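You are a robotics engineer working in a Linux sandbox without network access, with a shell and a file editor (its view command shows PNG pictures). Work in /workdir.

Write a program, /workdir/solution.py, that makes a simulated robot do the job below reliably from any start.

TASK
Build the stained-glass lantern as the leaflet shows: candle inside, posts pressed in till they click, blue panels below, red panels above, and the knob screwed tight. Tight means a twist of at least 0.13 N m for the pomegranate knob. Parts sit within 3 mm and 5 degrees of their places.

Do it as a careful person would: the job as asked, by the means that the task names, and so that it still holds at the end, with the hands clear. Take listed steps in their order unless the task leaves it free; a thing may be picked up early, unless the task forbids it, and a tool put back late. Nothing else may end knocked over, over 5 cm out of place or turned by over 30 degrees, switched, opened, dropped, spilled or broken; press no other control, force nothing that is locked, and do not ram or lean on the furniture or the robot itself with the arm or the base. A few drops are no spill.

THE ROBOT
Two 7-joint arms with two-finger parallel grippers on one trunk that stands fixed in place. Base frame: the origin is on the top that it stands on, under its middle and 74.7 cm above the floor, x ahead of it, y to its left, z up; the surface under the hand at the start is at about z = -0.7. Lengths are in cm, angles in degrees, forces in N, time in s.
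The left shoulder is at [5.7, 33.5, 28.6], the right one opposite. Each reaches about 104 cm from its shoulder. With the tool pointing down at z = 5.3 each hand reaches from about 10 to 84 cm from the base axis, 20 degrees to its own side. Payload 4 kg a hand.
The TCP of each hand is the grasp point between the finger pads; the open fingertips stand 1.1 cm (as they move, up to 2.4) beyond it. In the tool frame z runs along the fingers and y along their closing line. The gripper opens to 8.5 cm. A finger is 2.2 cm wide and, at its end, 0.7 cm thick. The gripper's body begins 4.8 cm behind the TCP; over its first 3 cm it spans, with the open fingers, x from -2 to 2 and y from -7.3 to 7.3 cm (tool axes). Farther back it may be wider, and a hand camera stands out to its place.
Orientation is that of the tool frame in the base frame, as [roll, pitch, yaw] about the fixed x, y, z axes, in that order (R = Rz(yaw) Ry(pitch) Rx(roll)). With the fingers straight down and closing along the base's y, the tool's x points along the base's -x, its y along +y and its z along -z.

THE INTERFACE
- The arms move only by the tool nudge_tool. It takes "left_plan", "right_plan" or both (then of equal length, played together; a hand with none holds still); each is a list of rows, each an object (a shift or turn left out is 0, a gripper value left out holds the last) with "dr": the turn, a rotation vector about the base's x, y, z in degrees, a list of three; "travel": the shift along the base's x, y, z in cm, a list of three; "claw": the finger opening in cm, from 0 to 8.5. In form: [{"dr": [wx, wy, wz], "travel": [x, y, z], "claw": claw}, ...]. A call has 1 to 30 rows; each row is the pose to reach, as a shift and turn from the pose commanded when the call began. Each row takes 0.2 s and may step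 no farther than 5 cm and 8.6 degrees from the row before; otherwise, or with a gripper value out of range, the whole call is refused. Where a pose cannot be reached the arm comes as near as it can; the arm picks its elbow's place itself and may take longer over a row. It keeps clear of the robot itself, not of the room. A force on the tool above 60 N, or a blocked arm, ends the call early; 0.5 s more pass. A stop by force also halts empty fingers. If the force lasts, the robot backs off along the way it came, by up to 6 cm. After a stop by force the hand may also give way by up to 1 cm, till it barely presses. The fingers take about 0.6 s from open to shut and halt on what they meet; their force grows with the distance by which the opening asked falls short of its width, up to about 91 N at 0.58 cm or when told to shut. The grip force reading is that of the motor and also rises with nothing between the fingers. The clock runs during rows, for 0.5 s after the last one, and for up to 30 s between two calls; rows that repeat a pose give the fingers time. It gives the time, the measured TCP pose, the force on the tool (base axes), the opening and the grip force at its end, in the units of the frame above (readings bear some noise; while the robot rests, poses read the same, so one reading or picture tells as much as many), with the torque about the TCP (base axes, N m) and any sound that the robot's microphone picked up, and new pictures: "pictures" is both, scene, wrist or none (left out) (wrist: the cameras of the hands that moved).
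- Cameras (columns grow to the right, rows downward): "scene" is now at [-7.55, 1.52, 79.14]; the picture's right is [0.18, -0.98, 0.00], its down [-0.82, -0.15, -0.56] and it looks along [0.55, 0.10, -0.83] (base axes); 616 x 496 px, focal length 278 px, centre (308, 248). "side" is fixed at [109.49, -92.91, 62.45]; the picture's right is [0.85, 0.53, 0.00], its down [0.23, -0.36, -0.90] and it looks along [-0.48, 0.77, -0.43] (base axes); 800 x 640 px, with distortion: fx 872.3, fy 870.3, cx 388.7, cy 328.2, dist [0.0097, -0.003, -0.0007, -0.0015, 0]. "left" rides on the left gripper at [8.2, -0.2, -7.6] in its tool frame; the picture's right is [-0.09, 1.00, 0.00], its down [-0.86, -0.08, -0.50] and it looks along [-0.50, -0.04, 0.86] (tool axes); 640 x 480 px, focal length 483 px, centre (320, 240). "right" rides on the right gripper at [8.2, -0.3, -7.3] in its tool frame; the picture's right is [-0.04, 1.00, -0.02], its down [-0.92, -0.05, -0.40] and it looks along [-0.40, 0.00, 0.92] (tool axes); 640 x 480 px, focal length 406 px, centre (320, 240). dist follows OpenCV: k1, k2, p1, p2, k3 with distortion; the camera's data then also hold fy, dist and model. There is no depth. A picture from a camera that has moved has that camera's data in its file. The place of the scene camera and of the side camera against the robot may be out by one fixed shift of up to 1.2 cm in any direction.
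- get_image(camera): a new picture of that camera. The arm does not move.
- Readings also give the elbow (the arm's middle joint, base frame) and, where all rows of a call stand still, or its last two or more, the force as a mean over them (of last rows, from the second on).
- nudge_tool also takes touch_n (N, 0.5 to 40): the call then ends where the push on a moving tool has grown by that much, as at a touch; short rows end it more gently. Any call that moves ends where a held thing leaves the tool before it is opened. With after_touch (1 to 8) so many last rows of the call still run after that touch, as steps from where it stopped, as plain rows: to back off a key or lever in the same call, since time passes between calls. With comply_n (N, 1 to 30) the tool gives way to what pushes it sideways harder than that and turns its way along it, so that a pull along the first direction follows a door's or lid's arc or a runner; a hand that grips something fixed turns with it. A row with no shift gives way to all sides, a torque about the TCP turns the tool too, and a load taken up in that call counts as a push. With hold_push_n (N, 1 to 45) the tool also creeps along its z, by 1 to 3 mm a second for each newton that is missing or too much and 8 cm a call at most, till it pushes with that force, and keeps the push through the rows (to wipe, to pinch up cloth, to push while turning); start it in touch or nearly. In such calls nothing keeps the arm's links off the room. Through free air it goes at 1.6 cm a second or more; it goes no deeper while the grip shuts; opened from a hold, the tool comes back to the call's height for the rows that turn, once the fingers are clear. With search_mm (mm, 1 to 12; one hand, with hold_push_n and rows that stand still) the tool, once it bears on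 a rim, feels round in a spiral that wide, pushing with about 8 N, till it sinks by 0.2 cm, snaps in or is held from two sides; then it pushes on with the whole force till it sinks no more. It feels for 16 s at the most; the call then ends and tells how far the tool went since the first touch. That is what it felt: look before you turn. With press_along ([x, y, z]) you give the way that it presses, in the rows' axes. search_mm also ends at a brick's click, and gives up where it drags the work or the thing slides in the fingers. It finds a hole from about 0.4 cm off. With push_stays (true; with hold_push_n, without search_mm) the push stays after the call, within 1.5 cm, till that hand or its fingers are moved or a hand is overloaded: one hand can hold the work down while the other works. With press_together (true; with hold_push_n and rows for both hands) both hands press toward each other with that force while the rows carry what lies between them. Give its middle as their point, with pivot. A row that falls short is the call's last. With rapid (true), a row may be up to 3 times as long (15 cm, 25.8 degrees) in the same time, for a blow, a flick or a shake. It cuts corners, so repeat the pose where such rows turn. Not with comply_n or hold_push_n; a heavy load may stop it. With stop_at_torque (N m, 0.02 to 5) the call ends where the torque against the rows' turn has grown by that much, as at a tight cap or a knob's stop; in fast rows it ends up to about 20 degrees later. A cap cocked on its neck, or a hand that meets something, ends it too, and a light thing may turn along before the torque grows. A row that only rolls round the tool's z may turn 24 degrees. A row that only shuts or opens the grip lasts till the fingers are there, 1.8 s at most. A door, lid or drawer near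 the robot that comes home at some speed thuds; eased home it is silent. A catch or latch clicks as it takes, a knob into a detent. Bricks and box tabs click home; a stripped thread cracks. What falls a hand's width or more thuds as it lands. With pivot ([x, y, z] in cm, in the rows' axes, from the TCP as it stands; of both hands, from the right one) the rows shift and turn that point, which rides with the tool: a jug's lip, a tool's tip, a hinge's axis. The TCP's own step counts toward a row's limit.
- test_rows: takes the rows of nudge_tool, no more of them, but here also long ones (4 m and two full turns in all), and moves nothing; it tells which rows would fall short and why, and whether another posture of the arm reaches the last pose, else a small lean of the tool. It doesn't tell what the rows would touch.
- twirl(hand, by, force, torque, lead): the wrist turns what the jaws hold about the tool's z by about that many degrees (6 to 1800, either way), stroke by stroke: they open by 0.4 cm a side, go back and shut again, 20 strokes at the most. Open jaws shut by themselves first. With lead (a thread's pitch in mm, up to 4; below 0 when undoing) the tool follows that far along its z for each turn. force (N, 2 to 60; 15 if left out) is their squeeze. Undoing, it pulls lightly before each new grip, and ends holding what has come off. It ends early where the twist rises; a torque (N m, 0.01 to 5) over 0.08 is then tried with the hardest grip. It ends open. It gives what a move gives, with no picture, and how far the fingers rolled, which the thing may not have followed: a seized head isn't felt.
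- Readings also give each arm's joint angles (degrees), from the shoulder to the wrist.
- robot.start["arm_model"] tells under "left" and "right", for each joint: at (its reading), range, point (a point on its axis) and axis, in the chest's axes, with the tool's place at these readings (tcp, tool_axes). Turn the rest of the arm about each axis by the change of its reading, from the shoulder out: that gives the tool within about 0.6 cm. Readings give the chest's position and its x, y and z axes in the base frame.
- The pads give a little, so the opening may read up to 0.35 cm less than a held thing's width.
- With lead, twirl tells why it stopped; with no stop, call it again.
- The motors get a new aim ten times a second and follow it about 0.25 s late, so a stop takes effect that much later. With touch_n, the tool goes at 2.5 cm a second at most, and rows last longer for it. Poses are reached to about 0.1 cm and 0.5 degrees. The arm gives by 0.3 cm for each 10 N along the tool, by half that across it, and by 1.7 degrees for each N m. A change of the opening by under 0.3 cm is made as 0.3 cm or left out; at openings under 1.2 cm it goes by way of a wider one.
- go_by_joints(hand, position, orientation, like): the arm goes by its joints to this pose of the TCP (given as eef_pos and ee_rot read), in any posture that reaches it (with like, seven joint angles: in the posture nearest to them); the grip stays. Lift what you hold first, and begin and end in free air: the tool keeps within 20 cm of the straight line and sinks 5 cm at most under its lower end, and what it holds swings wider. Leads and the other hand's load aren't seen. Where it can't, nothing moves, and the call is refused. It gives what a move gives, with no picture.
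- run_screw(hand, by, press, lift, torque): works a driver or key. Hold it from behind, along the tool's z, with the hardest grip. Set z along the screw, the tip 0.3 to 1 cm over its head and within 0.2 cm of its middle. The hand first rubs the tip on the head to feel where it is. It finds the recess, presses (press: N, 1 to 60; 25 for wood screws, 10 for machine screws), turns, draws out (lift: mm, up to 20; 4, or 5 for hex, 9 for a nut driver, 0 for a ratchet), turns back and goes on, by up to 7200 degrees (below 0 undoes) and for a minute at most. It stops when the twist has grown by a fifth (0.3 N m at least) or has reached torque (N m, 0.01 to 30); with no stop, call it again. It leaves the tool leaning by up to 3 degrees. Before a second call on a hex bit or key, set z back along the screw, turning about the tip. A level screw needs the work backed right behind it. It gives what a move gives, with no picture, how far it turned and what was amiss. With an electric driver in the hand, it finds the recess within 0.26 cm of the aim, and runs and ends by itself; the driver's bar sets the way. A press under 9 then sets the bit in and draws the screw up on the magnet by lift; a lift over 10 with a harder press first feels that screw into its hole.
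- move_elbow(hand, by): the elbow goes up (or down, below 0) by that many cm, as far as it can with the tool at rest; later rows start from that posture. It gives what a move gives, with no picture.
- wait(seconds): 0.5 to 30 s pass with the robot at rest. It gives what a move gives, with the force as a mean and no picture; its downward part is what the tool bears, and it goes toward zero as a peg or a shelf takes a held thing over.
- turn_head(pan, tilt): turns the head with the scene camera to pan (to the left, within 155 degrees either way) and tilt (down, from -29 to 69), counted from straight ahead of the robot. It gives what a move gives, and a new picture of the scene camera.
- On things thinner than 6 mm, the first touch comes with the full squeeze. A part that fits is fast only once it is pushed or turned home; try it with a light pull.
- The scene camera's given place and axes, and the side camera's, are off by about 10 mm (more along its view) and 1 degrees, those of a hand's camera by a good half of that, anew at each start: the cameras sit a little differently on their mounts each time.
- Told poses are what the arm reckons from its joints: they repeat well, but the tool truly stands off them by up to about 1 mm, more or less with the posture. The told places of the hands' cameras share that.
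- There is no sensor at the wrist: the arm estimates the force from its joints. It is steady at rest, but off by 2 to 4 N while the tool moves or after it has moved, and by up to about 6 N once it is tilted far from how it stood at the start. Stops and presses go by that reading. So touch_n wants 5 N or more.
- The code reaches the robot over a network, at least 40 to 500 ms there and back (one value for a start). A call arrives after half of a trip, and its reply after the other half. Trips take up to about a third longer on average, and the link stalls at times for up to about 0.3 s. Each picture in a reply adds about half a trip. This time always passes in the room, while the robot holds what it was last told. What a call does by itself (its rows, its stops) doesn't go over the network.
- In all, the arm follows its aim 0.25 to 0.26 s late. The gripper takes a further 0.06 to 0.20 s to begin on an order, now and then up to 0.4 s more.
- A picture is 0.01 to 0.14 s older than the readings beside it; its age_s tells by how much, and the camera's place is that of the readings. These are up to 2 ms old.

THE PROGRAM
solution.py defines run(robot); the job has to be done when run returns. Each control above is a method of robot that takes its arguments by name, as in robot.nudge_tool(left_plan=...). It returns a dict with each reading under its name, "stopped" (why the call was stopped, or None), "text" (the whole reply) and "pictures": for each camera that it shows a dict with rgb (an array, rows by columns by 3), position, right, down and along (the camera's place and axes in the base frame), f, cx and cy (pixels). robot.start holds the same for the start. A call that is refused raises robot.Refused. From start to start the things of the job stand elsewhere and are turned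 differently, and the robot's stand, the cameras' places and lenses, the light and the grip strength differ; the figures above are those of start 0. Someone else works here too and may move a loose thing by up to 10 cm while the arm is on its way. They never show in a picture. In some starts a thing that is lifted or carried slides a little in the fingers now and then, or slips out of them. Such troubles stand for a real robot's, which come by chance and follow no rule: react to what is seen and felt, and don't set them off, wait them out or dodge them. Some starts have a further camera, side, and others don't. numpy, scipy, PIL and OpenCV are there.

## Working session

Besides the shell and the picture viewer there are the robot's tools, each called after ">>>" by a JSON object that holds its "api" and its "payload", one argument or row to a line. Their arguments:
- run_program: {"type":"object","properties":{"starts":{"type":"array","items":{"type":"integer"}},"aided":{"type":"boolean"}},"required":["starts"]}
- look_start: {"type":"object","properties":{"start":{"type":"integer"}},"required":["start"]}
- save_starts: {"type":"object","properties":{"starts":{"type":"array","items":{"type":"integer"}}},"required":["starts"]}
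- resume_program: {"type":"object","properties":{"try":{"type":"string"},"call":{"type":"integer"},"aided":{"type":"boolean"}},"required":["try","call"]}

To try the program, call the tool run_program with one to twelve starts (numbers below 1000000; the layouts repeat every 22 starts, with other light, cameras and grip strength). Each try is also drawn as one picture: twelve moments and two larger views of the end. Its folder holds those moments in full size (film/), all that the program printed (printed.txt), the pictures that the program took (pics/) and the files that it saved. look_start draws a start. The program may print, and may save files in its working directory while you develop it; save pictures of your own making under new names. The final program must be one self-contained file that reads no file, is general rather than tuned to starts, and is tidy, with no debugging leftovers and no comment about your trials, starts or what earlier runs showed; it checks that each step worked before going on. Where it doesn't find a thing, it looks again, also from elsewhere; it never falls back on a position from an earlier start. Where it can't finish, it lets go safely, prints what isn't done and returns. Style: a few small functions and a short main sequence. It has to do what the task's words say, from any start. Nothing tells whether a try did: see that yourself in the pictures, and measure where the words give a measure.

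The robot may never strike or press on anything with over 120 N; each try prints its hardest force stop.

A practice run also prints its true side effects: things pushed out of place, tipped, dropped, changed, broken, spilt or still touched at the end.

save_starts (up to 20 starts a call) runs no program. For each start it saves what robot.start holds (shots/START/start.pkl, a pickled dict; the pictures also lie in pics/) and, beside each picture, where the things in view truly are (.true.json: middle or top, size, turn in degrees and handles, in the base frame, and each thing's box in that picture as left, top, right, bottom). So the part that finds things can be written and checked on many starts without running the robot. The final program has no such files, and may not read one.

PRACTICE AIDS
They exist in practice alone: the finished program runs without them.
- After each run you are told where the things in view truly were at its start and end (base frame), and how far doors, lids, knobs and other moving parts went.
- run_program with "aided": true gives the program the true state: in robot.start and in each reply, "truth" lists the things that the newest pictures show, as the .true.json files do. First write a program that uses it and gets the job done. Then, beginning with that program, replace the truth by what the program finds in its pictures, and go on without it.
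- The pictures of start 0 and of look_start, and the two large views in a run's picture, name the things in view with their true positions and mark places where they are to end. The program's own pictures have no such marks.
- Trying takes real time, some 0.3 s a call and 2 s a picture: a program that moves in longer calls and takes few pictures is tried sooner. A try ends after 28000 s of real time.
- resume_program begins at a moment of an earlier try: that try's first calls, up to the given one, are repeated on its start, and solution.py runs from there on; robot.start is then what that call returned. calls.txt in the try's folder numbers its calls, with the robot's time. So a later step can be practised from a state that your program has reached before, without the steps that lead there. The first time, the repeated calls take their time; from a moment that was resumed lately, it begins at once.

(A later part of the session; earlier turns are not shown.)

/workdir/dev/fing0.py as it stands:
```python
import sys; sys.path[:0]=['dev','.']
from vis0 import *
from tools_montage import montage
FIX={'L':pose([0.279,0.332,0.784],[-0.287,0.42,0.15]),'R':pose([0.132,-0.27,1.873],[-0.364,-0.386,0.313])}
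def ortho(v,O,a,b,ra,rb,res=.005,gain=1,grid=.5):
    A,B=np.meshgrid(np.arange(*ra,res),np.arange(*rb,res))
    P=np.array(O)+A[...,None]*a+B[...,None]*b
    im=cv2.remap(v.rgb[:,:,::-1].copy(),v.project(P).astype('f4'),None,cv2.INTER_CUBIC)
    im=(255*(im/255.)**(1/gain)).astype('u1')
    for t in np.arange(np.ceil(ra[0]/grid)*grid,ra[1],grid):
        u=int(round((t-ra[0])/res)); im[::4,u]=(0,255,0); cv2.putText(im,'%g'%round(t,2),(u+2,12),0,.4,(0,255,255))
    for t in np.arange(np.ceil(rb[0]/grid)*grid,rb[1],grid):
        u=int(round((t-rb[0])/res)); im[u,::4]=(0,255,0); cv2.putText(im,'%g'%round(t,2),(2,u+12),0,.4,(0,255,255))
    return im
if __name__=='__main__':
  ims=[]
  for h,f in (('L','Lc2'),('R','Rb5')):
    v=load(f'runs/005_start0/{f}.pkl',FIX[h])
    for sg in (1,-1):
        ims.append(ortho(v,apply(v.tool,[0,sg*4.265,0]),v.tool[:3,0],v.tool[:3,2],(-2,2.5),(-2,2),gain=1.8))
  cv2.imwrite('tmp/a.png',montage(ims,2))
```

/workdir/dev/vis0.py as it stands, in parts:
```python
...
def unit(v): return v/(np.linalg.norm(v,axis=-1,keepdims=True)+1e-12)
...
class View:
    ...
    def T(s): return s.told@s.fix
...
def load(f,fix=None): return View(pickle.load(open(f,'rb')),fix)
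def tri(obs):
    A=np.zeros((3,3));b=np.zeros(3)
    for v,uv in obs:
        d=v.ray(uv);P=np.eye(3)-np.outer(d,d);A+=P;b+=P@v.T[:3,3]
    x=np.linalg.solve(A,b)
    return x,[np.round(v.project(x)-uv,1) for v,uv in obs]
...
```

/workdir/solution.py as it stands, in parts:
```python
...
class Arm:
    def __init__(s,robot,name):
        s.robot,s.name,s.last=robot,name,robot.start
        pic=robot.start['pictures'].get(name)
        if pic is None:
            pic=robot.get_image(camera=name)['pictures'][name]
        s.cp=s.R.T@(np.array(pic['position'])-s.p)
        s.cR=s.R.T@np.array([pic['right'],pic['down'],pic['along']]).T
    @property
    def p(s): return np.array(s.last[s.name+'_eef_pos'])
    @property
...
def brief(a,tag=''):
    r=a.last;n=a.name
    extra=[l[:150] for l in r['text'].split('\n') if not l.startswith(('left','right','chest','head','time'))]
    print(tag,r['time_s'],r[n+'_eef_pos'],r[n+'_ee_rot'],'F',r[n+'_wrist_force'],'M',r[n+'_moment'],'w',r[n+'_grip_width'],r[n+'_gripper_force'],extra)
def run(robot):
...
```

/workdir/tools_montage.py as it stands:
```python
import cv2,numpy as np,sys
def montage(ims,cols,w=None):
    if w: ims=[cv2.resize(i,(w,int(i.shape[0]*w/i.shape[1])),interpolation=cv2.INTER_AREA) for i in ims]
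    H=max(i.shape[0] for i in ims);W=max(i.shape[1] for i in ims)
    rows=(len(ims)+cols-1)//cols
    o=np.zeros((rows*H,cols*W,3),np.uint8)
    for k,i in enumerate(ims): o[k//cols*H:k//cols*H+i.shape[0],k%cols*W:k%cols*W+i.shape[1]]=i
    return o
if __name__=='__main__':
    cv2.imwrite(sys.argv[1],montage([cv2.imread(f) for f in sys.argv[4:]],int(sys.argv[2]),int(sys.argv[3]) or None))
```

```bash
cd /workdir; cat runs/007*/printed.txt | tr -s ' '
```

```text
[ 0. -10. 0.] [ 0. 0. 60.] 0 err [-0.01 -0.05 -0.01] [0.1 0.17 0.3 ] [-1.6, 0.5, 0.4]
[0. 0. 0.] [0. 0. 0.] 0 err [-0.01 -0.02 0.02] [-0.04 0.14 0.1 ] [-1.6, 0.4, 0.3]
[0. 0. 0.] [0. 0. 0.] 0 err [-0.01 -0.02 0.01] [-0.04 0.14 0.1 ] [-1.7, 0.3, 0.4]
[0. 0. 0.] [0. 0. 0.] 0 err [-0.01 -0.02 0.01] [-0.04 0.14 0.1 ] [-1.8, 0.4, 0.4]
[0.02 0. 0. ] [0. 0. 0.] 0 err [-0.03 -0.02 0.01] [-0.04 0.14 0.1 ] [-1.8, 0.4, 0.4]
[0.02 0. 0. ] [0. 0. 0.] 0 err [-0.05 -0.02 0.01] [-0.04 0.14 0.1 ] [-1.8, 0.4, 0.3]
[0.02 0. 0. ] [0. 0. 0.] 0 err [ 0.02 0. -0.03] [-0.04 0.14 0.1 ] [-1.7, 0.8, -0.1]
[0.02 0. 0. ] [0. 0. 0.] 0 err [-0. 0. -0.02] [-0.04 0.14 0.1 ] [-1.7, 0.8, 0.0]
[-0.02 0. 0. ] [0. 0. 0.] 0 err [ 0.02 0. -0.02] [-0.04 0.14 0.1 ] [-1.6, 0.8, -0.1]
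[-0.02 0. 0. ] [0. 0. 0.] 0 err [ 0.04 0. -0.02] [-0.04 0.14 0.1 ] [-1.7, 0.9, -0.1]
[-0.02 0. 0. ] [0. 0. 0.] 0 err [-0.05 -0.05 0.02] [-0.04 0.14 0.1 ] [-0.3, 0.9, -0.6]
[-0.02 0. 0. ] [0. 0. 0.] 0 err [-0.03 -0.05 0.02] [-0.04 0.14 0.1 ] [-0.3, 1.0, -0.5]
[0.05 0. 0. ] [0. 0. 0.] 0 err [ 0.04 -0.01 0.01] [-0.04 0.14 0.1 ] [-1.1, 1.3, -0.1]
[0.05 0. 0. ] [0. 0. 0.] 0 err [-0.01 -0.01 -0.01] [-0.04 0.14 0.1 ] [-1.2, 1.0, 0.0]
[0.05 0. 0. ] [0. 0. 0.] 0 err [0.05 0.01 0. ] [-0.04 0.14 0.1 ] [-1.7, 0.9, -0.2]
[0.05 0. 0. ] [0. 0. 0.] 0 err [ 0. 0.02 -0.02] [-0.04 0.14 0.1 ] [-1.6, 0.7, -0.2]
[-0.05 0. 0. ] [0. 0. 0.] 0 err [ 0.05 0.02 -0.01] [-0.04 0.14 0.1 ] [-1.5, 0.8, -0.1]
[-0.05 0. 0. ] [0. 0. 0.] 0 err [-0.01 0.01 -0.02] [-0.04 0.14 0.1 ] [-2.0, 1.2, 0.5]
[-0.05 0. 0. ] [0. 0. 0.] 0 err [ 0.05 0.01 -0.02] [-0.04 0.14 0.1 ] [-2.1, 1.3, 0.4]
[-0.05 0. 0. ] [0. 0. 0.] 0 err [-0.03 -0.03 -0.01] [0.05 0.09 0.1 ] [-1.7, 1.1, -0.5]
[0.1 0. 0. ] [0. 0. 0.] 0 err [-0.01 0. -0.01] [-0.04 0.14 0.1 ] [-1.4, 0.7, -0.8]
[0.1 0. 0. ] [0. 0. 0.] 0 err [-0.03 0.01 -0.02] [-0.04 0.14 0.1 ] [-2.7, -0.1, 0.1]
[0.1 0. 0. ] [0. 0. 0.] 0 err [-0. 0.02 -0.04] [-0.04 0.14 0.1 ] [-2.1, 0.7, 0.5]
[0.1 0. 0. ] [0. 0. 0.] 0 err [-0. 0.04 -0.05] [-0.04 0.14 0.1 ] [-3.2, 0.3, 0.6]
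[-0.1 0. 0. ] [0. 0. 0.] 0 err [-0.02 0.01 -0.07] [-0.04 0.14 0.1 ] [-0.5, 0.4, 0.8]
[-0.1 0. 0. ] [0. 0. 0.] 0 err [-0.03 0.01 -0.05] [0.05 0.09 0.1 ] [-1.4, 1.5, 0.9]
[-0.1 0. 0. ] [0. 0. 0.] 0 err [ 0. -0.02 -0.07] [-0.04 0.14 0.1 ] [-1.6, 0.5, 1.4]
[-0.1 0. 0. ] [0. 0. 0.] 0 err [ 0. -0.03 -0.03] [0.05 0.09 0.1 ] [-1.4, 1.0, 0.2]
[0.3 0. 0. ] [0. 0. 0.] 0 err [-0.09 0.02 -0.04] [-0.04 0.14 0.1 ] [-1.9, 0.5, 0.6]
[0.3 0. 0. ] [0. 0. 0.] 0 err [ 0.02 -0.05 -0.02] [-0.04 0.14 0.1 ] [-1.9, 1.6, 1.1]
[0.3 0. 0. ] [0. 0. 0.] 0 err [-0.01 0.01 -0.06] [-0.04 0.14 0.1 ] [-1.2, 0.2, 0.1]
[0.3 0. 0. ] [0. 0. 0.] 0 err [-0.05 0.07 -0.02] [-0.04 0.14 0.1 ] [-2.0, 0.2, 0.1]
[-0.3 0. 0. ] [0. 0. 0.] 0 err [ 0. -0.01 -0.06] [-0.04 0.14 0.1 ] [-1.5, -0.6, -0.2]
[-0.3 0. 0. ] [0. 0. 0.] 0 err [-0.01 0.06 -0.07] [0.05 0.09 0.1 ] [-2.3, -0.1, -0.7]
[-0.3 0. 0. ] [0. 0. 0.] 0 err [0.02 0.01 0.01] [0.05 0.09 0.1 ] [-1.4, 0.8, -0.4]
[-0.3 0. 0. ] [0. 0. 0.] 0 err [-0.04 0.06 -0.01] [0.05 0.09 0.1 ] [-1.2, 1.8, 1.3]
[1. 0. 0.] [0. 0. 0.] 0 err [-0.03 -0.03 0.02] [-0.04 0.14 0.1 ] [-2.4, 0.8, 2.3]
[1. 0. 0.] [0. 0. 0.] 0 err [-0.05 0.06 -0.05] [0.01 0.22 0.1 ] [-1.2, 0.9, 0.2]
[1. 0. 0.] [0. 0. 0.] 0 err [-0.01 0.03 -0.03] [-0.04 0.14 0.1 ] [-1.1, -0.4, 0.2]
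[1. 0. 0.] [0. 0. 0.] 0 err [0.02 0.03 0.03] [-0.04 0.14 0.1 ] [-1.6, 0.5, 0.9]
[-1. 0. 0.] [0. 0. 0.] 0 err [0.02 0.03 0. ] [-0. -0. 0.1] [-0.6, -0.8, 0.6]
[-1. 0. 0.] [0. 0. 0.] 0 err [-0.02 0.05 -0.05] [0.05 0.09 0.1 ] [-0.5, -0.2, -1.5]
[-1. 0. 0.] [0. 0. 0.] 0 err [ 0.01 -0.01 -0.06] [-0. -0. 0.1] [0.5, 1.5, 1.6]
[-1. 0. 0.] [0. 0. 0.] 0 err [-0.04 0.03 -0.04] [0.05 0.09 0.1 ] [-1.1, 0.0, 0.8]
[0. 0. 0.] [0.1 0. 0. ] 0 err [-0.03 0.01 -0.04] [-0.14 0.14 0.1 ] [-1.0, -0.1, 0.9]
[0. 0. 0.] [0.1 0. 0. ] 0 err [-0.03 0.01 -0.04] [-0.24 0.14 0.1 ] [-1.0, -0.1, 0.9]
[0. 0. 0.] [0.1 0. 0. ] 0 err [-0.03 0.01 -0.04] [-0.34 0.14 0.1 ] [-1.0, 0.0, 0.9]
[0. 0. 0.] [0.1 0. 0. ] 0 err [-0.03 0.01 -0.04] [-0.44 0.14 0.1 ] [-1.0, 0.0, 1.0]
[0. 0. 0.] [-0.1 0. 0. ] 0 err [-0.03 0.01 -0.04] [-0.34 0.14 0.1 ] [-1.0, -0.1, 1.0]
[0. 0. 0.] [-0.1 0. 0. ] 0 err [-0.03 0.01 -0.04] [-0.24 0.14 0.1 ] [-0.9, 0.0, 0.9]
[0. 0. 0.] [-0.1 0. 0. ] 0 err [-0.03 0.01 -0.04] [-0.14 0.14 0.1 ] [-1.0, 0.0, 0.9]
[0. 0. 0.] [-0.1 0. 0. ] 0 err [-0.03 0.01 -0.04] [-0.04 0.14 0.1 ] [-1.0, -0.1, 0.9]
[0. 0. 0.] [0.3 0. 0. ] 0 err [-0.03 0.01 -0.04] [-0.34 0.14 0.1 ] [-1.0, 0.0, 0.9]
[0. 0. 0.] [0.3 0. 0. ] 0 err [-0.02 0.01 -0.05] [-0.14 0.2 0.1 ] [-0.7, -0.2, 0.0]
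[0. 0. 0.] [0.3 0. 0. ] 0 err [-0.03 0.01 -0.05] [-0.44 0.2 0.1 ] [-0.8, -0.2, -0.1]
[0. 0. 0.] [0.3 0. 0. ] 0 err [-0.04 -0.01 -0.04] [-0.18 -0.24 0.1 ] [-1.0, -0.2, -0.2]
[0. 0. 0.] [-0.3 0. 0. ] 0 err [-0.04 -0.01 -0.04] [ 0.12 -0.24 0.1 ] [-1.0, -0.2, -0.2]
[0. 0. 0.] [-0.3 0. 0. ] 0 err [-0.03 0.01 -0.05] [-0.14 0.2 0.1 ] [-1.0, -1.3, 1.4]
[0. 0. 0.] [-0.3 0. 0. ] 0 err [-0.03 0. -0.05] [0.16 0.2 0.1 ] [-1.0, -1.3, 1.4]
[0. 0. 0.] [-0.3 0. 0. ] 0 err [-0.04 0.01 -0.04] [-0.04 0.14 0.1 ] [-0.8, -1.7, 0.2]
[0. 0. 0.] [1. 0. 0.] 0 err [-0.02 0.02 -0.03] [-0.18 0.22 0.11] [0.2, -0.9, 0.3]
[0. 0. 0.] [1. 0. 0.] 0 err [ 0.04 0.06 -0.05] [-0.16 -0.02 0.01] [0.3, 1.0, 0.4]
[0. 0. 0.] [1. 0. 0.] 0 err [0.06 0.03 0. ] [-0.17 0.1 0.04] [-1.2, 0.9, 0.8]
[0. 0. 0.] [1. 0. 0.] 0 err [ 0. -0.04 -0.01] [-0.07 -0.19 0.05] [-1.8, -0.2, -0.2]
[0. 0. 0.] [-1. 0. 0.] 0 err [ 0.02 -0.04 0.03] [ 0.04 -0.14 0.03] [-2.2, -1.1, 0.9]
[0. 0. 0.] [-1. 0. 0.] 0 err [-0.04 -0.03 0. ] [ 0.18 -0.22 0.01] [-0.1, 0.5, 1.3]
[0. 0. 0.] [-1. 0. 0.] 0 err [-0.03 -0.02 -0.01] [0.13 0.16 0.01] [-2.3, 0.6, 1.0]
[0. 0. 0.] [-1. 0. 0.] 0 err [-0.02 0. 0.01] [ 0.09 -0.05 0. ] [-1.0, -0.6, 0.4]
[ 0. 0. -2.] [0. 0. 0.] 2 err [-0.02 0.05 -0.01] [ 0.17 -0.1 0. ] [-1.1, 1.2, 0.9]
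[ 0. 0. -2.] [0. 0. 0.] 2 err [-0.02 0. 0.01] [ 0.17 -0.1 0. ] [-0.9, 0.2, 0.7]
[ 0. 0. -2.] [0. 0. 0.] 2 err [-0.03 -0.01 -0.03] [ 0.17 -0.1 0. ] [-1.0, 0.4, 1.6]
[ 0. 0. -2.] [0. 0. 0.] 2 err [-0.01 -0.03 0.01] [ 0.17 -0.1 0. ] [-0.8, -0.6, 0.4]
[0. 0. 2.] [0. 0. 0.] 2 err [-0.05 -0.01 0.01] [ 0.17 -0.1 0. ] [-1.6, -1.3, 0.4]
[0. 0. 2.] [0. 0. 0.] 2 err [ 0.02 0.03 -0.04] [ 0.17 -0.1 0. ] [-1.1, -0.7, 0.3]
[0. 0. 2.] [0. 0. 0.] 2 err [-0.07 0.01 0. ] [ 0.17 -0.1 0. ] [-2.2, 0.1, 0.2]
[0. 0. 2.] [0. 0. 0.] 2 err [-0.07 0.05 -0.04] [ 0.17 -0.1 0. ] [-1.0, 0.5, 0.3]
[0. 0. 0.] [0. 0. 0.] 0 err [-0.07 0.05 -0.07] [ 0.17 -0.1 0. ] [-1.0, 0.4, 0.3]
[ -6.85 -3.88 -26.16] [0. 0. 0.] 0 err [-0.06 -0.01 -0.04] [ 0.22 -0.01 0. ] [-1.7, 0.1, 1.0]
[ 0. 0. -0.2] [0. 0. 0.] 2 err [0.01 0.02 0.03] [ 0.17 -0.1 0. ] [-1.0, -0.4, 0.6]
[ 0. 0. -0.2] [0. 0. 0.] 2 err [-0.02 0.02 0. ] [ 0.17 -0.1 0. ] [-0.9, 0.1, 1.3]
[ 0. 0. -0.2] [0. 0. 0.] 2 err [ 0.01 0.02 -0.04] [ 0.17 -0.1 0. ] [-0.9, 0.5, 1.1]
[ 0. 0. -0.2] [0. 0. 0.] 2 err [ 0.01 0.01 -0.03] [ 0.17 -0.1 0. ] [-1.6, -0.6, 1.7]
[ 0. 0. -0.2] [0. 0. 0.] 2 err [ 0. 0.01 -0.02] [ 0.17 -0.1 0. ] [-1.8, -0.6, 0.6]
[ 0. 0. -0.2] [0. 0. 0.] 2 err [-0.04 0.02 -0.03] [ 0.17 -0.1 0. ] [-1.4, 0.0, -0.2]
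[ 0. 0. -0.2] [0. 0. 0.] 2 err [0.03 0.02 0.06] [ 0.17 -0.1 0. ] [-0.9, 0.2, 3.8]
[ 0. 0. -0.2] [0. 0. 0.] 2 err [0.03 0.02 0.26] [ 0.09 -0.05 0. ] [-2.2, 0.9, 8.6]
[ 0. 0. -0.2] [0. 0. 0.] 2 err [0.03 0.02 0.46] [-0. -0. -0.1] [-3.3, 1.7, 13.3]
[ 0. 0. -0.2] [0. 0. 0.] 2 err [0.03 0.02 0.65] [ 0.09 -0.05 -0.1 ] [-4.4, 2.5, 18.0]
[ 0. 0. -0.2] [0. 0. 0.] 2 err [0.03 0.02 0.85] [ 0.09 -0.05 -0.1 ] [-5.3, 3.3, 22.4]
[ 0. 0. -0.2] [0. 0. 0.] 2 err [0.03 0.02 1.05] [ 0.04 -0.14 -0.1 ] [-6.2, 4.0, 26.8]
[0. 0. 0.] [0. 0. 0.] 5 err [0.03 0.02 1.05] [ 0.04 -0.14 -0.1 ] [-6.1, 4.1, 26.9]
[0. 0. 0.] [0. 0. 0.] 5 err [0.03 0.02 1.05] [ 0.04 -0.14 -0.1 ] [-6.1, 4.1, 26.9]
[0. 0. 0.] [0. 0. 0.] 5 err [0.03 0.02 1.05] [ 0.04 -0.14 -0.1 ] [-6.2, 4.1, 26.9]
[0. 0. 0.2] [0. 0. 0.] 2 err [0.04 0.02 0.85] [ 0.09 -0.05 -0.1 ] [-5.3, 3.3, 22.4]
[0. 0. 0.2] [0. 0. 0.] 2 err [0.04 0.02 0.65] [ 0.09 -0.05 -0.1 ] [-4.3, 2.6, 17.9]
[0. 0. 0.2] [0. 0. 0.] 2 err [0.04 0.02 0.46] [ 0.09 -0.05 -0.1 ] [-3.4, 1.8, 13.4]
[0. 0. 0.2] [0. 0. 0.] 2 err [0.04 0.02 0.26] [ 0.09 -0.05 -0.1 ] [-2.4, 1.1, 8.9]
[0. 0. 0.2] [0. 0. 0.] 2 err [0.04 0.02 0.06] [ 0.09 -0.05 0. ] [-1.3, 0.2, 4.4]
[0. 0. 0.2] [0. 0. 0.] 2 err [ 0.02 0.02 -0.04] [ 0.17 -0.1 0. ] [-1.3, -0.8, 1.7]
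[0. 0. 0.2] [0. 0. 0.] 2 err [ 0.04 0.02 -0.03] [ 0.17 -0.1 0. ] [-0.9, -0.6, 0.9]
[0. 0. 0.2] [0. 0. 0.] 2 err [ 0. 0.01 -0.02] [ 0.17 -0.1 0. ] [-1.1, -0.1, 0.5]
[0. 0. 0.2] [0. 0. 0.] 2 err [ 0.02 0. -0.03] [ 0.17 -0.1 0. ] [-1.9, 0.1, 0.9]
[0. 0. 0.2] [0. 0. 0.] 2 err [ 0.01 -0.01 0. ] [ 0.17 -0.1 0. ] [-0.5, -0.3, 1.1]
[0. 0. 2.] [0. 0. 0.] 2 err [-0.01 0. -0.01] [ 0.17 -0.1 0. ] [-1.6, -0.6, 2.1]
[0. 0. 2.] [0. 0. 0.] 2 err [-0.05 -0.02 0.01] [ 0.17 -0.1 0. ] [-1.6, 1.3, 0.5]
[0. 0. 2.] [0. 0. 0.] 2 err [-0.01 -0.03 0. ] [ 0.17 -0.1 0. ] [-1.5, -1.5, 0.0]
```

```bash
cd /workdir; cat > dev/geo1.py <<'E'
import sys; sys.path[:0]=['dev','.']
from fing0 import *
L=lambda n,r='006': load(f'runs/{r}_start0/{n}.pkl',FIX['L'])
R=lambda n,r='006': load(f'runs/{r}_start0/{n}.pkl',FIX['R'])
X,Y,Z=np.eye(3)
ims=[ortho(R('grip0'),[45,0,42],X,-Z,(-12,12),(-20,4),.04,2,2),ortho(R('grip1'),[45,0,42],X,-Z,(-12,12),(-20,4),.04,2,2),
 ortho(R('side1'),[45,-.55,42-15.33],X,-Z,(-1.5,1.5),(-2.5,.5),.005,1.8,.25)]
a=np.radians(-14);u=np.array([np.cos(a),np.sin(a),0]);v=np.cross(Z,u)
ims.append(ortho(L('Lf0','005'),[59.3,33.9,1.25],u,v,(-7,7),(-7,7),.0235,1.3,1))
ims.append(ortho(L('Lc2','005'),[30.4,42.4,-.73],X,-Z,(-3,3),(-5.5,.5),.01,1,.5))
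c=L('Lp4','005');d=unit((np.array([37.126,23.962,0])-c.T[:3,3])*[1,1,0])
ims.append(ortho(R('side1'),[37.126,23.962,0],X,-Z,(-2,2),(-3.5,.5),.0067,1,.5))
cv2.imwrite('tmp/a.png',montage(ims,3))
f4,f5=L('Lf4','005'),L('Lf5','005')
P=[tri([(f4,(a-1280,b-480)),(f5,(c,d-960))]) for a,b,c,d in [(1458,582,125,1028),(1712,557,479,1010),(1549,680,272,1174),(1620,673,348,1170),(1580,728,308,1264),(1583,634,303,1120),(1559,636,274,1121),(1607,632,332,1119),(1583,722,309,1226)]]
for p in P: print(p)
E
python3 dev/geo1.py
```

```text
(array([68.593, 52.361,  0.827]), [array([0.3, 0. ]), array([-0.4,  0. ])])
(array([61.845, 45.519,  1.45 ]), [array([ 0.2, -0.1]), array([-0.3,  0. ])])
(array([63.422, 52.557,  3.386]), [array([ 1.8, -0.1]), array([-2. ,  0.3])])
(array([61.769, 50.808,  3.503]), [array([ 0.4, -0. ]), array([-0.4,  0. ])])
(array([61.812, 52.722,  5.932]), [array([-0.9,  0.1]), array([ 0.9, -0.1])])
(array([63.615, 50.677,  2.604]), [array([-0.2,  0. ]), array([ 0.2, -0. ])])
(array([64.221, 51.288,  2.548]), [array([-0.1,  0. ]), array([ 0.2, -0. ])])
(array([63.015, 50.072,  2.659]), [array([-0.2,  0. ]), array([ 0.3, -0. ])])
(array([61.724, 52.751,  4.551]), [array([ 0., -0.]), array([-0.,  0.])])
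```

View /workdir/tmp/a.png

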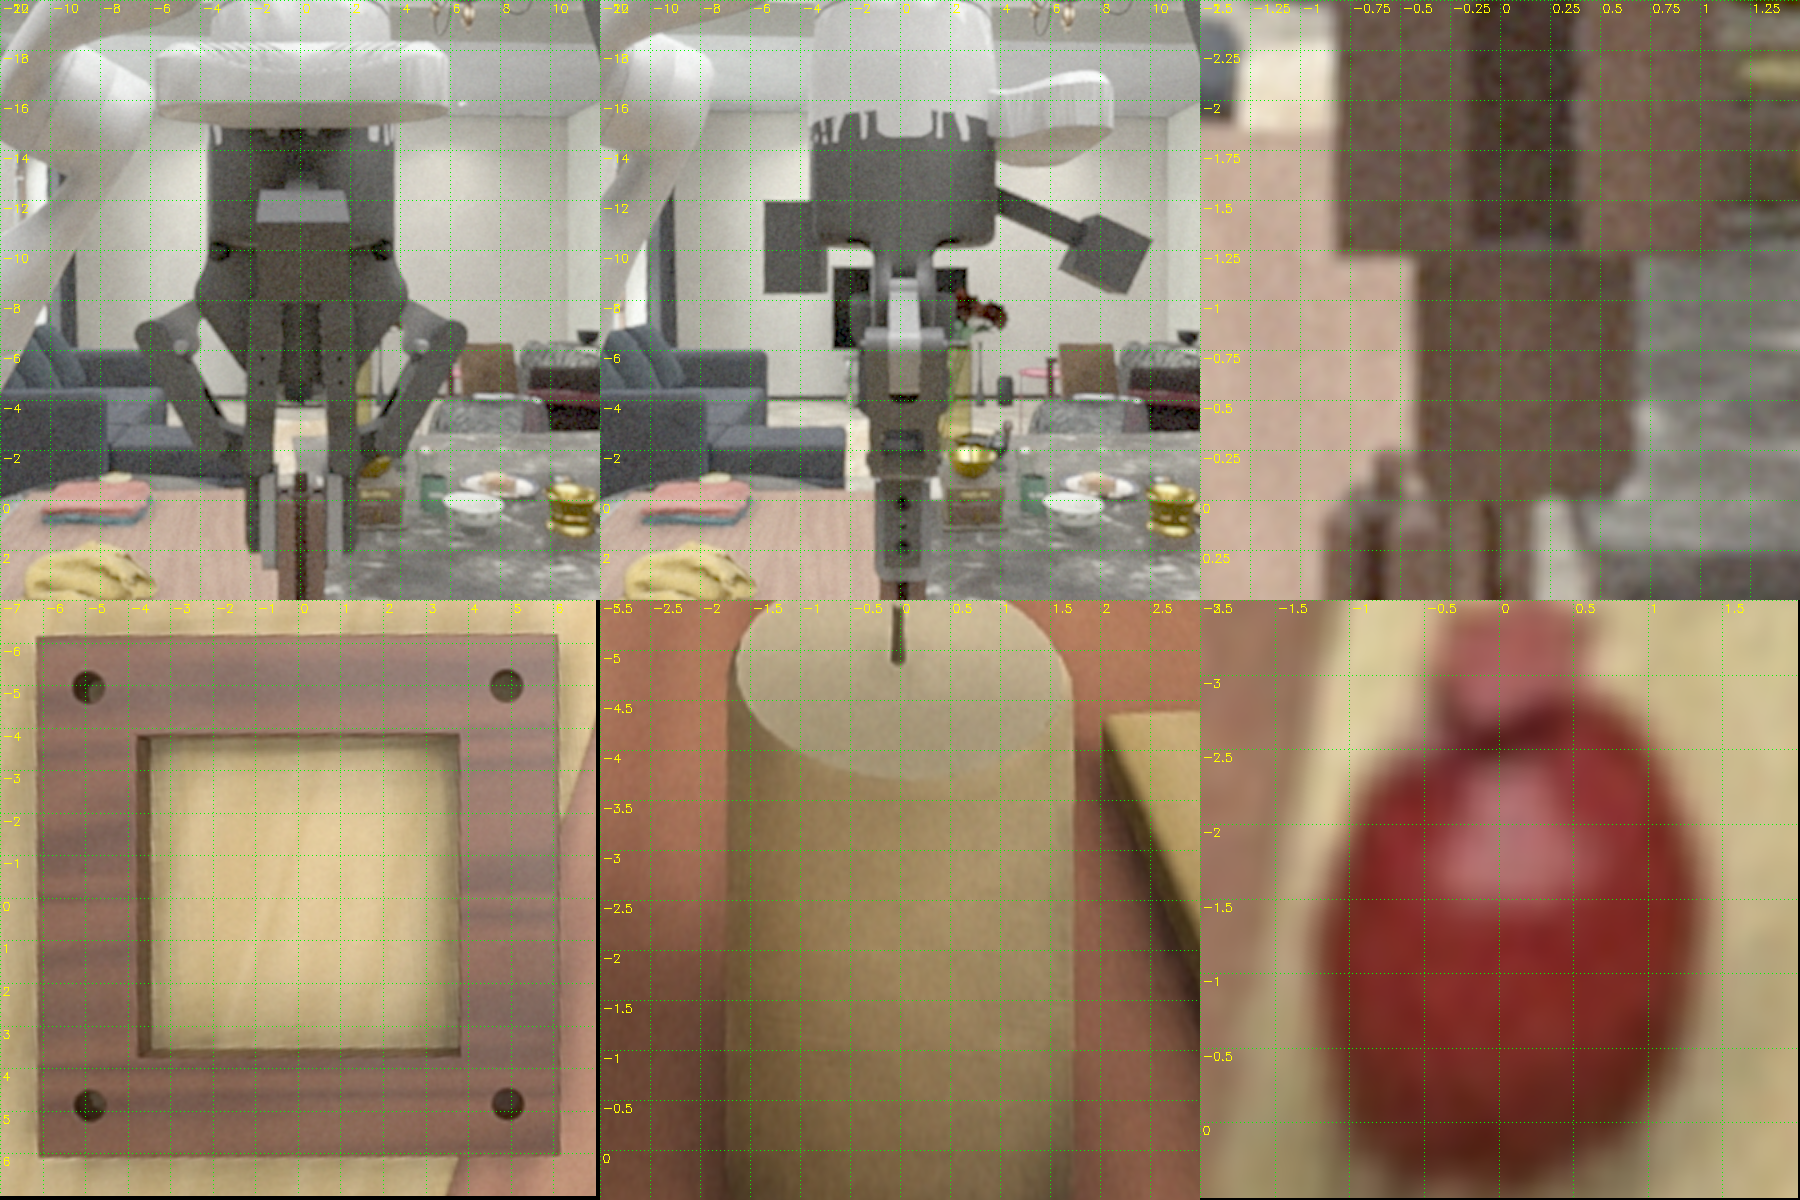

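```bash
cd /workdir; mkdir -p src; cat > src/10_geometry.py <<'E'
"""Builds the stained-glass lantern: candle, posts, blue panels, rails, red panels, frame, roof, knob.

Parts are found by fitting edge models to the hand cameras' pictures. Lengths are in cm, angles in
degrees, and a pose is a 4 x 4 matrix in the robot's base frame unless said otherwise.
"""
from itertools import product

import cv2
import numpy as np
from numpy.linalg import inv, norm
from scipy.spatial import ConvexHull
from scipy.spatial.transform import Rotation

UP = np.array([0.0, 0.0, 1.0])
DOWN = np.diag([-1.0, 1.0, -1.0, 1.0])  # the tool with its fingers straight down
CORNERS = [(1, 1), (-1, 1), (-1, -1), (1, -1)]


class Trouble(Exception):
    """A step did not work."""


# ---------------------------------------------------------------- geometry

def pose(shift=(0, 0, 0), turn=(0, 0, 0)):
    T = np.eye(4)
    T[:3, :3], T[:3, 3] = cv2.Rodrigues(np.radians(turn))[0], shift
    return T


def yawed(angle, shift=(0, 0, 0)):
    return pose(shift, (0, 0, angle))


def raised(T, height):
    return pose(height * UP) @ T


def placed(T, position):
    return pose(position - T[:3, 3]) @ T


def apply(T, points):
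    return np.asarray(points) @ T[:3, :3].T + T[:3, 3]


def unit(v):
    return v / (norm(v, axis=-1, keepdims=True) + 1e-12)


def change(A, B):
    """Shift and rotation vector that lead from pose A to pose B."""
    return B[:3, 3] - A[:3, 3], Rotation.from_matrix(B[:3, :3] @ A[:3, :3].T).as_rotvec(degrees=True)


def near(A, B, distance, angle):
    shift, turn = change(A, B)
    return norm(shift) < distance and norm(turn) < angle


def swing(a, b):
    """The shortest rotation vector that takes direction a to direction b."""
    return unit(np.cross(a, b)) * np.degrees(np.arccos(np.clip(a @ b, -1, 1)))


def heading(v):
    return np.degrees(np.arctan2(v[1], v[0]))


E
cat > src/40_arm.py <<'E'
# ---------------------------------------------------------------- arms

class Arm:
    """One arm with its gripper and hand camera."""

    def __init__(self, robot, name):
        self.robot, self.name, self.side = robot, name, 1 if name == "left" else -1
        model = robot.start["arm_model"][name]
        shoulder, elbow, wrist = np.array(model["point"])[[1, 3, 5]]
        self.shoulder = shoulder + robot.start["chest position"]
        self.links = norm(elbow - shoulder), norm(wrist - elbow), norm(model["tcp"] - wrist)
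        self.read(robot.start)
        self.aim = self.pose
        self.told_mount = inv(self.pose) @ camera_pose(robot.start["pictures"][name])
        self.mount = self.told_mount.copy()

    def read(self, reply):
        self.reply = reply
        turn = Rotation.from_euler("xyz", reply[self.name + "_ee_rot"], degrees=True)
        self.pose = pose(reply[self.name + "_eef_pos"], turn.as_rotvec(degrees=True))
        self.force = np.array(reply[self.name + "_wrist_force"])
        self.width = reply[self.name + "_grip_width"]

    def look(self):
        picture = self.robot.get_image(camera=self.name)["pictures"][self.name]
        return View(picture, camera_pose(picture) @ inv(self.told_mount), self.mount, self.width)

    def wrist(self, T):
        """The wrist's place as seen from the shoulder."""
        return T[:3, 3] - self.links[2] * T[:3, 2] - self.shoulder

    def angles(self, T):
        """The tool's lean (a rotation vector), its yaw, and that yaw counted from the wrist's mid-range."""
        lean = swing(-UP, T[:3, 2])
        middle = heading(self.wrist(T)) + 170 * self.side
        twist = (heading(-(pose(turn=-lean) @ T)[:3, 0]) - middle + 180) % 360 - 180
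        return lean, middle + twist, twist

    def line(self, A, B, step=4.5):
        """Poses from A to B, turning the way round that the wrist allows."""
        (lean0, yaw0, _), (lean1, yaw1, _) = self.angles(A), self.angles(B)
        shift = B[:3, 3] - A[:3, 3]
        n = int(max(norm(shift) / step, (abs(yaw1 - yaw0) + norm(lean1 - lean0)) / 8)) + 1
        return [pose(A[:3, 3] + t * shift, lean0 + t * (lean1 - lean0)) @ yawed(yaw0 + t * (yaw1 - yaw0)) @ DOWN
                for t in np.arange(1, n + 1) / n]

    def follow(self, poses, claw=None, **options):
        """Goes through the poses; tells whether it got to the end without a stop."""
        for first in range(0, len(poses), 30):
            part = poses[first:first + 30]
            rows = [dict(travel=shift.tolist(), dr=turn.tolist(), **({} if claw is None else {"claw": float(claw)}))
                    for shift, turn in (change(self.aim, T) for T in part)]
            self.read(self.robot.nudge_tool(**{self.name + "_plan": rows}, **options))
            self.aim = part[-1]
            if self.reply["stopped"]:
                self.aim = placed(self.aim, self.pose[:3, 3]) if near(self.aim, self.pose, np.inf, 1) else self.pose
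                return False
        return True

    def move(self, T, step=4.5, **options):
        return self.follow(self.line(self.aim, T, step) + [T, T], **options)


E
cat > dev/collect.py <<'E'
import pickle,time
def camera_pose(picture):
    T = pose(picture["position"])
    T[:3, :3] = Rotation.from_matrix(np.transpose([picture[k] for k in ("right", "down", "along")])).as_matrix()
    return T
def View(picture,tool,mount,width): return dict(picture=picture,tool=tool,mount=mount,width=width)
def eye(arm,position,yaw,tilt=0):
    # camera at position, looking down, leaning by tilt
    C=pose(position)@yawed(yaw+90)@pose(turn=(180-tilt,0,0))
    return C@inv(arm.mount)
def run(robot):
    t0=time.time()
    L,R=Arm(robot,'left'),Arm(robot,'right')
    truth=robot.start['truth']; B=np.array([t for t in truth if 'base' in t['name']][0]['centre'])*[1,1,0]
    out=dict(truth=truth,views={})
    def shot(arm,tag,T):
        ok=arm.move(T)
        if not ok or not near(arm.aim,arm.pose,.3,1): print(tag,'SHORT',arm.reply['text'][-400:]); arm.aim=arm.pose
        out['views'][tag]=arm.look()
        print(tag,arm.pose[:3,3],arm.reply[arm.name+'_joint angles'],round(arm.angles(T)[2]))
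    R.move(yawed(-90,[38,-42,40])@DOWN)
    for arm in (L,R):
        s=arm.side;n=arm.name[0]
        shot(arm,n+'o',eye(arm,[54,-3,48],120*s))
        shot(arm,n+'c0',eye(arm,B+[6,6*s,36],70*s))
        shot(arm,n+'c1',eye(arm,B+[-5,10*s,36],160*s))
        shot(arm,n+'c2',eye(arm,B+[0,-8*s,36],160*s))
        shot(arm,n+'c3',eye(arm,B+[0,14*s,34],250*s,20))
        for k,(x,y) in enumerate([(32,22),(47,17),(62,17),(62,41),(46,42),(30,44)]):
            shot(arm,n+f's{k}',eye(arm,[x,y*s,48],180*s))
        arm.move(yawed(150*s,[38,42*s,40])@DOWN)
    pickle.dump(out,open('data.pkl','wb'))
    print('wall',time.time()-t0)
E
cat src/10* src/40* dev/collect.py > solution.py
```

```text
(no output)
```

>>> {"api": "run_program", "payload": {
  "starts": [1,14],
  "aided": true
}}

```text
start 1: the program ran to its end; ended at 77 s after 48 calls; force stops 0; side effects: none; picture: runs/008_start1/film.png
truly, at the start (base frame, cm): lantern base middle [49.7, -15.7, 0.9], turned -64.0 degrees; lantern candle middle [46.0, 4.5, 2.8], turned 28.0 degrees; blue lattice panel middle [61.5, -49.8, 3.7], turned -98.0 degrees; red lattice panel middle [59.4, -36.3, 3.7], turned 87.0 degrees; cross rail middle [34.4, -58.5, 0.1], turned 97.0 degrees; blue lattice panel middle [51.5, -49.0, 3.7], turned 97.0 degrees; red lattice panel middle [58.8, -49.5, 3.7], turned 87.0 degrees; cross rail middle [51.8, -25.9, 0.1], turned -175.0 degrees; blue lattice panel middle [53.9, -36.0, 3.7], turned -93.0 degrees; red lattice panel middle [62.2, -37.4, 3.7], turned -101.0 degrees; cross rail middle [40.6, -53.6, 0.8], turned -30.0 degrees; blue lattice panel middle [47.9, -49.0, 3.7], turned 87.0 degrees; red lattice panel middle [48.5, -35.8, 3.7], turned 87.0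 degrees; cross rail middle [43.9, -34.7, 0.8], turned -130.0 degrees; top frame middle [63.1, 8.0, 0.9], turned -96.0 degrees; lantern roof middle [66.2, 19.9, 3.4], turned 93.0 degrees
truly, at the end (base frame, cm): lantern base middle [49.7, -15.7, 0.9], turned -64.0 degrees; lantern candle middle [46.0, 4.5, 2.8], turned 28.0 degrees; blue lattice panel middle [61.5, -49.8, 3.7], turned -98.0 degrees; red lattice panel middle [59.4, -36.3, 3.7], turned 87.0 degrees; cross rail middle [34.4, -58.5, 0.1], turned 97.0 degrees; blue lattice panel middle [51.5, -49.0, 3.7], turned 97.0 degrees; red lattice panel middle [58.8, -49.5, 3.7], turned 87.0 degrees; cross rail middle [51.8, -25.9, 0.1], turned -175.0 degrees; blue lattice panel middle [53.9, -36.0, 3.7], turned -93.0 degrees; red lattice panel middle [62.2, -37.4, 3.7], turned -101.0 degrees; cross rail middle [40.6, -53.6, 0.8], turned -30.0 degrees; blue lattice panel middle [47.9, -49.0, 3.7], turned 87.0 degrees; red lattice panel middle [48.5, -35.8, 3.7], turned 87.0 degrees; cross rail middle [43.9, -34.7, 0.8], turned -130.0 degrees; top frame middle [63.1, 8.0, 0.9], turned -96.0 degrees; lantern roof middle [66.2, 19.9, 3.4], turned 93.0 degrees
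lo [52.96  0.31 37.48] [7.2, 22.9, -31.0, 74.3, -0.3, 62.7, 28.9] -25
lc0 [57.55 -6.71 25.51] [12.1, 53.4, -40.5, 46.4, 6.5, 80.3, 74.9] -76
lc1 [41.78 -3.81 25.54] [50.4, 16.8, -4.1, 102.8, 22.7, 40.4, -46.2] 42
lc2 [ 46.68 -21.8   25.52] [58.2, 39.6, -4.2, 64.6, 22.2, 57.2, -47.4] 48
lc3 [46.71 -7.85 25.27] [52.0, 40.7, 9.1, 57.4, -0.5, 83.9, -112.3] 126
ls0 [28.57 22.76 37.45] [54.7, -25.6, 4.0, 117.7, 22.0, 71.4, -52.1] 56
ls1 [43.62 17.74 37.45] [51.7, -4.3, 18.9, 103.7, 16.7, 59.0, -35.9] 40
ls2 [58.63 17.75 37.5 ] [41.3, 15.3, 28.1, 83.1, -1.4, 58.3, -12.4] 29
ls3 [58.56 41.77 37.48] [10.4, 13.0, 30.8, 86.3, -17.8, 59.0, 27.1] -5
ls4 [42.59 42.67 37.43] [14.2, -10.5, 31.0, 107.8, -3.5, 56.9, 21.5] -15
ls5 [26.61 44.74 37.49] [6.3, -33.8, 27.6, 117.9, 5.9, 68.5, 22.1] -52
ro [51.83 -6.73 38.32] [26.7, 17.1, 6.9, 75.9, -16.6, 71.7, 43.0] 28
rc0 [ 57.14 -25.82  26.31] [-3.1, 36.4, 0.4, 66.9, -19.1, 86.6, 116.6] 103
rc1 [ 40.57 -27.13  26.29] [13.1, -4.4, 8.7, 123.6, -8.5, 41.0, 21.5] 5
rc2 [45.53 -9.07 26.29] [29.5, 10.6, -5.0, 107.5, 7.9, 41.7, -18.8] -24
rc3 [ 47.19 -22.72  26.38] [27.0, 17.5, 16.6, 94.3, -4.3, 67.9, -79.3] -95
rs0 [ 27.59 -22.01  38.31] [42.1, -23.1, -1.5, 113.3, 13.9, 74.2, -45.3] -57
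rs1 [ 42.61 -16.98  38.29] [38.8, -2.0, 7.1, 98.3, 11.7, 65.6, -34.6] -42
rs2 [ 57.61 -16.99  38.25] [31.1, 16.5, 14.3, 77.0, 2.0, 66.6, -18.3] -31
rs3 [ 57.61 -41.    38.26] [2.4, 13.7, 19.2, 81.1, -11.8, 66.0, 18.6] 2
rs4 [ 41.64 -42.01  38.33] [1.2, -7.9, 19.1, 103.2, -5.1, 64.4, 19.9] 11
rs5 [ 25.56 -43.92  38.27] [-1.7, -30.0, 22.9, 114.5, 2.2, 74.2, 23.8] 43
wall 53.31159329414368

start 14: the program ran to its end; ended at 96 s after 47 calls; force stops 0; side effects: none; picture: runs/008_start14/film.png
truly, at the start (base frame, cm): lantern base middle [65.3, 4.2, 0.6], turned -76.0 degrees; lantern candle middle [40.7, 25.2, 2.4], turned 68.0 degrees; blue lattice panel middle [71.4, -33.0, 3.2], turned -73.0 degrees; red lattice panel middle [72.9, -19.7, 3.2], turned -83.0 degrees; cross rail middle [54.5, -27.6, 0.5], turned 102.0 degrees; blue lattice panel middle [64.4, -21.1, 3.2], turned -66.0 degrees; red lattice panel middle [56.3, -22.1, 3.2], turned 96.0 degrees; cross rail middle [28.2, -31.0, -0.3], turned -122.0 degrees; blue lattice panel middle [59.4, -20.7, 3.2], turned -98.0 degrees; red lattice panel middle [60.5, -34.3, 3.2], turned -74.0 degrees; cross rail middle [47.6, -22.5, 0.5], turned 91.0 degrees; blue lattice panel middle [68.1, -33.5, 3.2], turned 96.0 degrees; red lattice panel middle [57.7, -34.7, 3.2], turned -84.0 degrees; cross rail middle [51.8, -42.9, 0.5], turned -42.0 degrees; top frame middle [62.6, 28.4, 0.5], turned -53.0 degrees; lantern roof middle [57.1, 40.8, 3.0], turned -63.0 degrees
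truly, at the end (base frame, cm): lantern base middle [65.3, 4.2, 0.6], turned -76.0 degrees; lantern candle middle [40.7, 25.2, 2.4], turned 68.0 degrees; blue lattice panel middle [71.4, -33.0, 3.2], turned -73.0 degrees; red lattice panel middle [72.9, -19.7, 3.2], turned -83.0 degrees; cross rail middle [54.5, -27.6, 0.5], turned 102.0 degrees; blue lattice panel middle [64.4, -21.1, 3.2], turned -66.0 degrees; red lattice panel middle [56.3, -22.1, 3.2], turned 96.0 degrees; cross rail middle [28.2, -31.0, -0.3], turned -122.0 degrees; blue lattice panel middle [59.4, -20.7, 3.2], turned -98.0 degrees; red lattice panel middle [60.5, -34.3, 3.2], turned -74.0 degrees; cross rail middle [47.6, -22.5, 0.5], turned 91.0 degrees; blue lattice panel middle [68.1, -33.5, 3.2], turned 96.0 degrees; red lattice panel middle [57.7, -34.7, 3.2], turned -84.0 degrees; cross rail middle [51.8, -42.9, 0.5], turned -42.0 degrees; top frame middle [62.6, 28.4, 0.5], turned -53.0 degrees; lantern roof middle [57.1, 40.8, 3.0], turned -63.0 degrees
lo [52.13 -0.31 38.19] [17.6, 19.7, -14.8, 75.6, -10.2, 62.7, 31.6] -21
lc0 SHORT wrist_force: [-1.3, -1.2, 0.2]
right_moment: [0.3, -0.1, 0.02]
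right_grip_width: 8.51
right_gripper_force: 0.1
right_joint angles: [-31.4, 2.8, -16.5, 86.8, 0.9, 90.3, 105.1]
right_elbow: [7.31, -34.4, 70.59]
left joints allow a turn about the tool's z of: [80.0, -260.0]
chest position: [-0.01, 0.01, 28.58]
chest axes: [[1.0, 0.0, 0.0], [0.0, 1.0, 0.0], [0.0, 0.0, 1.0]]
head pan, tilt: [2.7, 56.1]
lc0 [70.02 11.94 27.42] [6.3, 68.2, -20.7, 2.4, -7.5, 111.9, 86.5] -93
lc1 [57.12 15.11 26.23] [19.2, 17.1, 1.9, 101.6, -5.4, 34.2, 5.9] 10
lc2 [62.11 -2.9  26.21] [38.7, 32.9, 6.3, 76.0, 2.5, 44.5, -15.9] 27
lc3 [63.29 12.13 25.96] [34.4, 44.8, 27.0, 51.2, -11.5, 85.5, -84.8] 105
ls0 [28.73 21.78 38.17] [58.5, -25.3, 4.0, 116.9, 24.0, 72.1, -59.6] 63
ls1 [43.78 16.81 38.19] [57.3, -4.8, 22.1, 103.3, 18.7, 58.8, -41.8] 45
ls2 [58.76 16.79 38.25] [45.1, 15.0, 31.5, 83.2, -2.0, 57.3, -15.9] 33
ls3 [58.73 40.8  38.23] [14.1, 12.1, 34.0, 87.0, -19.0, 58.1, 24.0] -1
ls4 [42.7  41.75 38.21] [18.3, -12.4, 32.4, 108.1, -1.8, 56.3, 15.3] -11
ls5 [26.72 43.74 38.16] [9.5, -35.9, 26.4, 117.9, 7.1, 68.7, 14.6] -48
ro [51.7  -5.66 37.58] [-1.4, 17.2, -27.8, 82.7, -13.0, 60.9, 43.4] 34
rc0 SHORT 2.5, -1.0, 109.8, 82.0]
right_elbow: [44.4, -26.02, 44.19]
right hand out of reach, approached as far as the arm can: row 9 (row 9: joint 4 at its end (1 is at the shoulder); short by 1.5 cm and 3.0 degrees)
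right joints allow a turn about the tool's z of: [250.0, -90.0]
chest position: [-0.01, 0.01, 28.58]
chest axes: [[1.0, 0.0, 0.0], [0.0, 1.0, 0.0], [0.0, 0.0, 1.0]]
head pan, tilt: [2.7, 56.1]
rc0 [68.58 -5.32 27.47] [11.2, 68.6, -29.0, 2.5, -1.0, 109.8, 82.0] 92
rc1 [56.76 -6.41 25.68] [27.1, 20.5, -1.0, 98.8, 1.9, 31.5, -5.9] -16
rc2 [61.76 11.55 25.59] [43.6, 38.9, 3.7, 67.3, 6.7, 45.7, -21.4] -29
rc3 [63.53 -3.19 25.42] [39.0, 50.9, 22.9, 39.2, -8.1, 89.6, -91.7] -110
rs0 [ 28.52 -21.43  37.59] [60.3, -27.1, 3.5, 119.8, 25.6, 69.4, -58.9] -61
rs1 [ 43.51 -16.4   37.6 ] [60.7, -6.6, 24.1, 106.8, 20.7, 54.9, -41.1] -41
rs2 [ 58.54 -16.45  37.6 ] [46.3, 13.4, 32.2, 87.4, -2.6, 52.3, -12.2] -29
rs3 [ 58.51 -40.43  37.64] [17.3, 11.3, 38.8, 90.5, -23.8, 55.6, 31.9] 6
rs4 [ 42.48 -41.41  37.6 ] [18.1, -13.7, 33.4, 110.9, -4.3, 53.4, 21.5] 17
rs5 [ 26.49 -43.4   37.63] [9.5, -37.8, 28.0, 119.8, 5.7, 67.1, 19.7] 57
wall 62.22019362449646
```

```bash
cd /workdir; ls runs; df -h . | tail -1; du -sh runs/*
```

```text
003_start0
004_start0
005_start0
006_start0
007_start0
008_start1
008_start14
/dev/vda        252G  1.8G   80G   3% /
6.7M	runs/003_start0
35M	runs/004_start0
62M	runs/005_start0
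28M	runs/006_start0
6.5M	runs/007_start0
37M	runs/008_start1
34M	runs/008_start14
```

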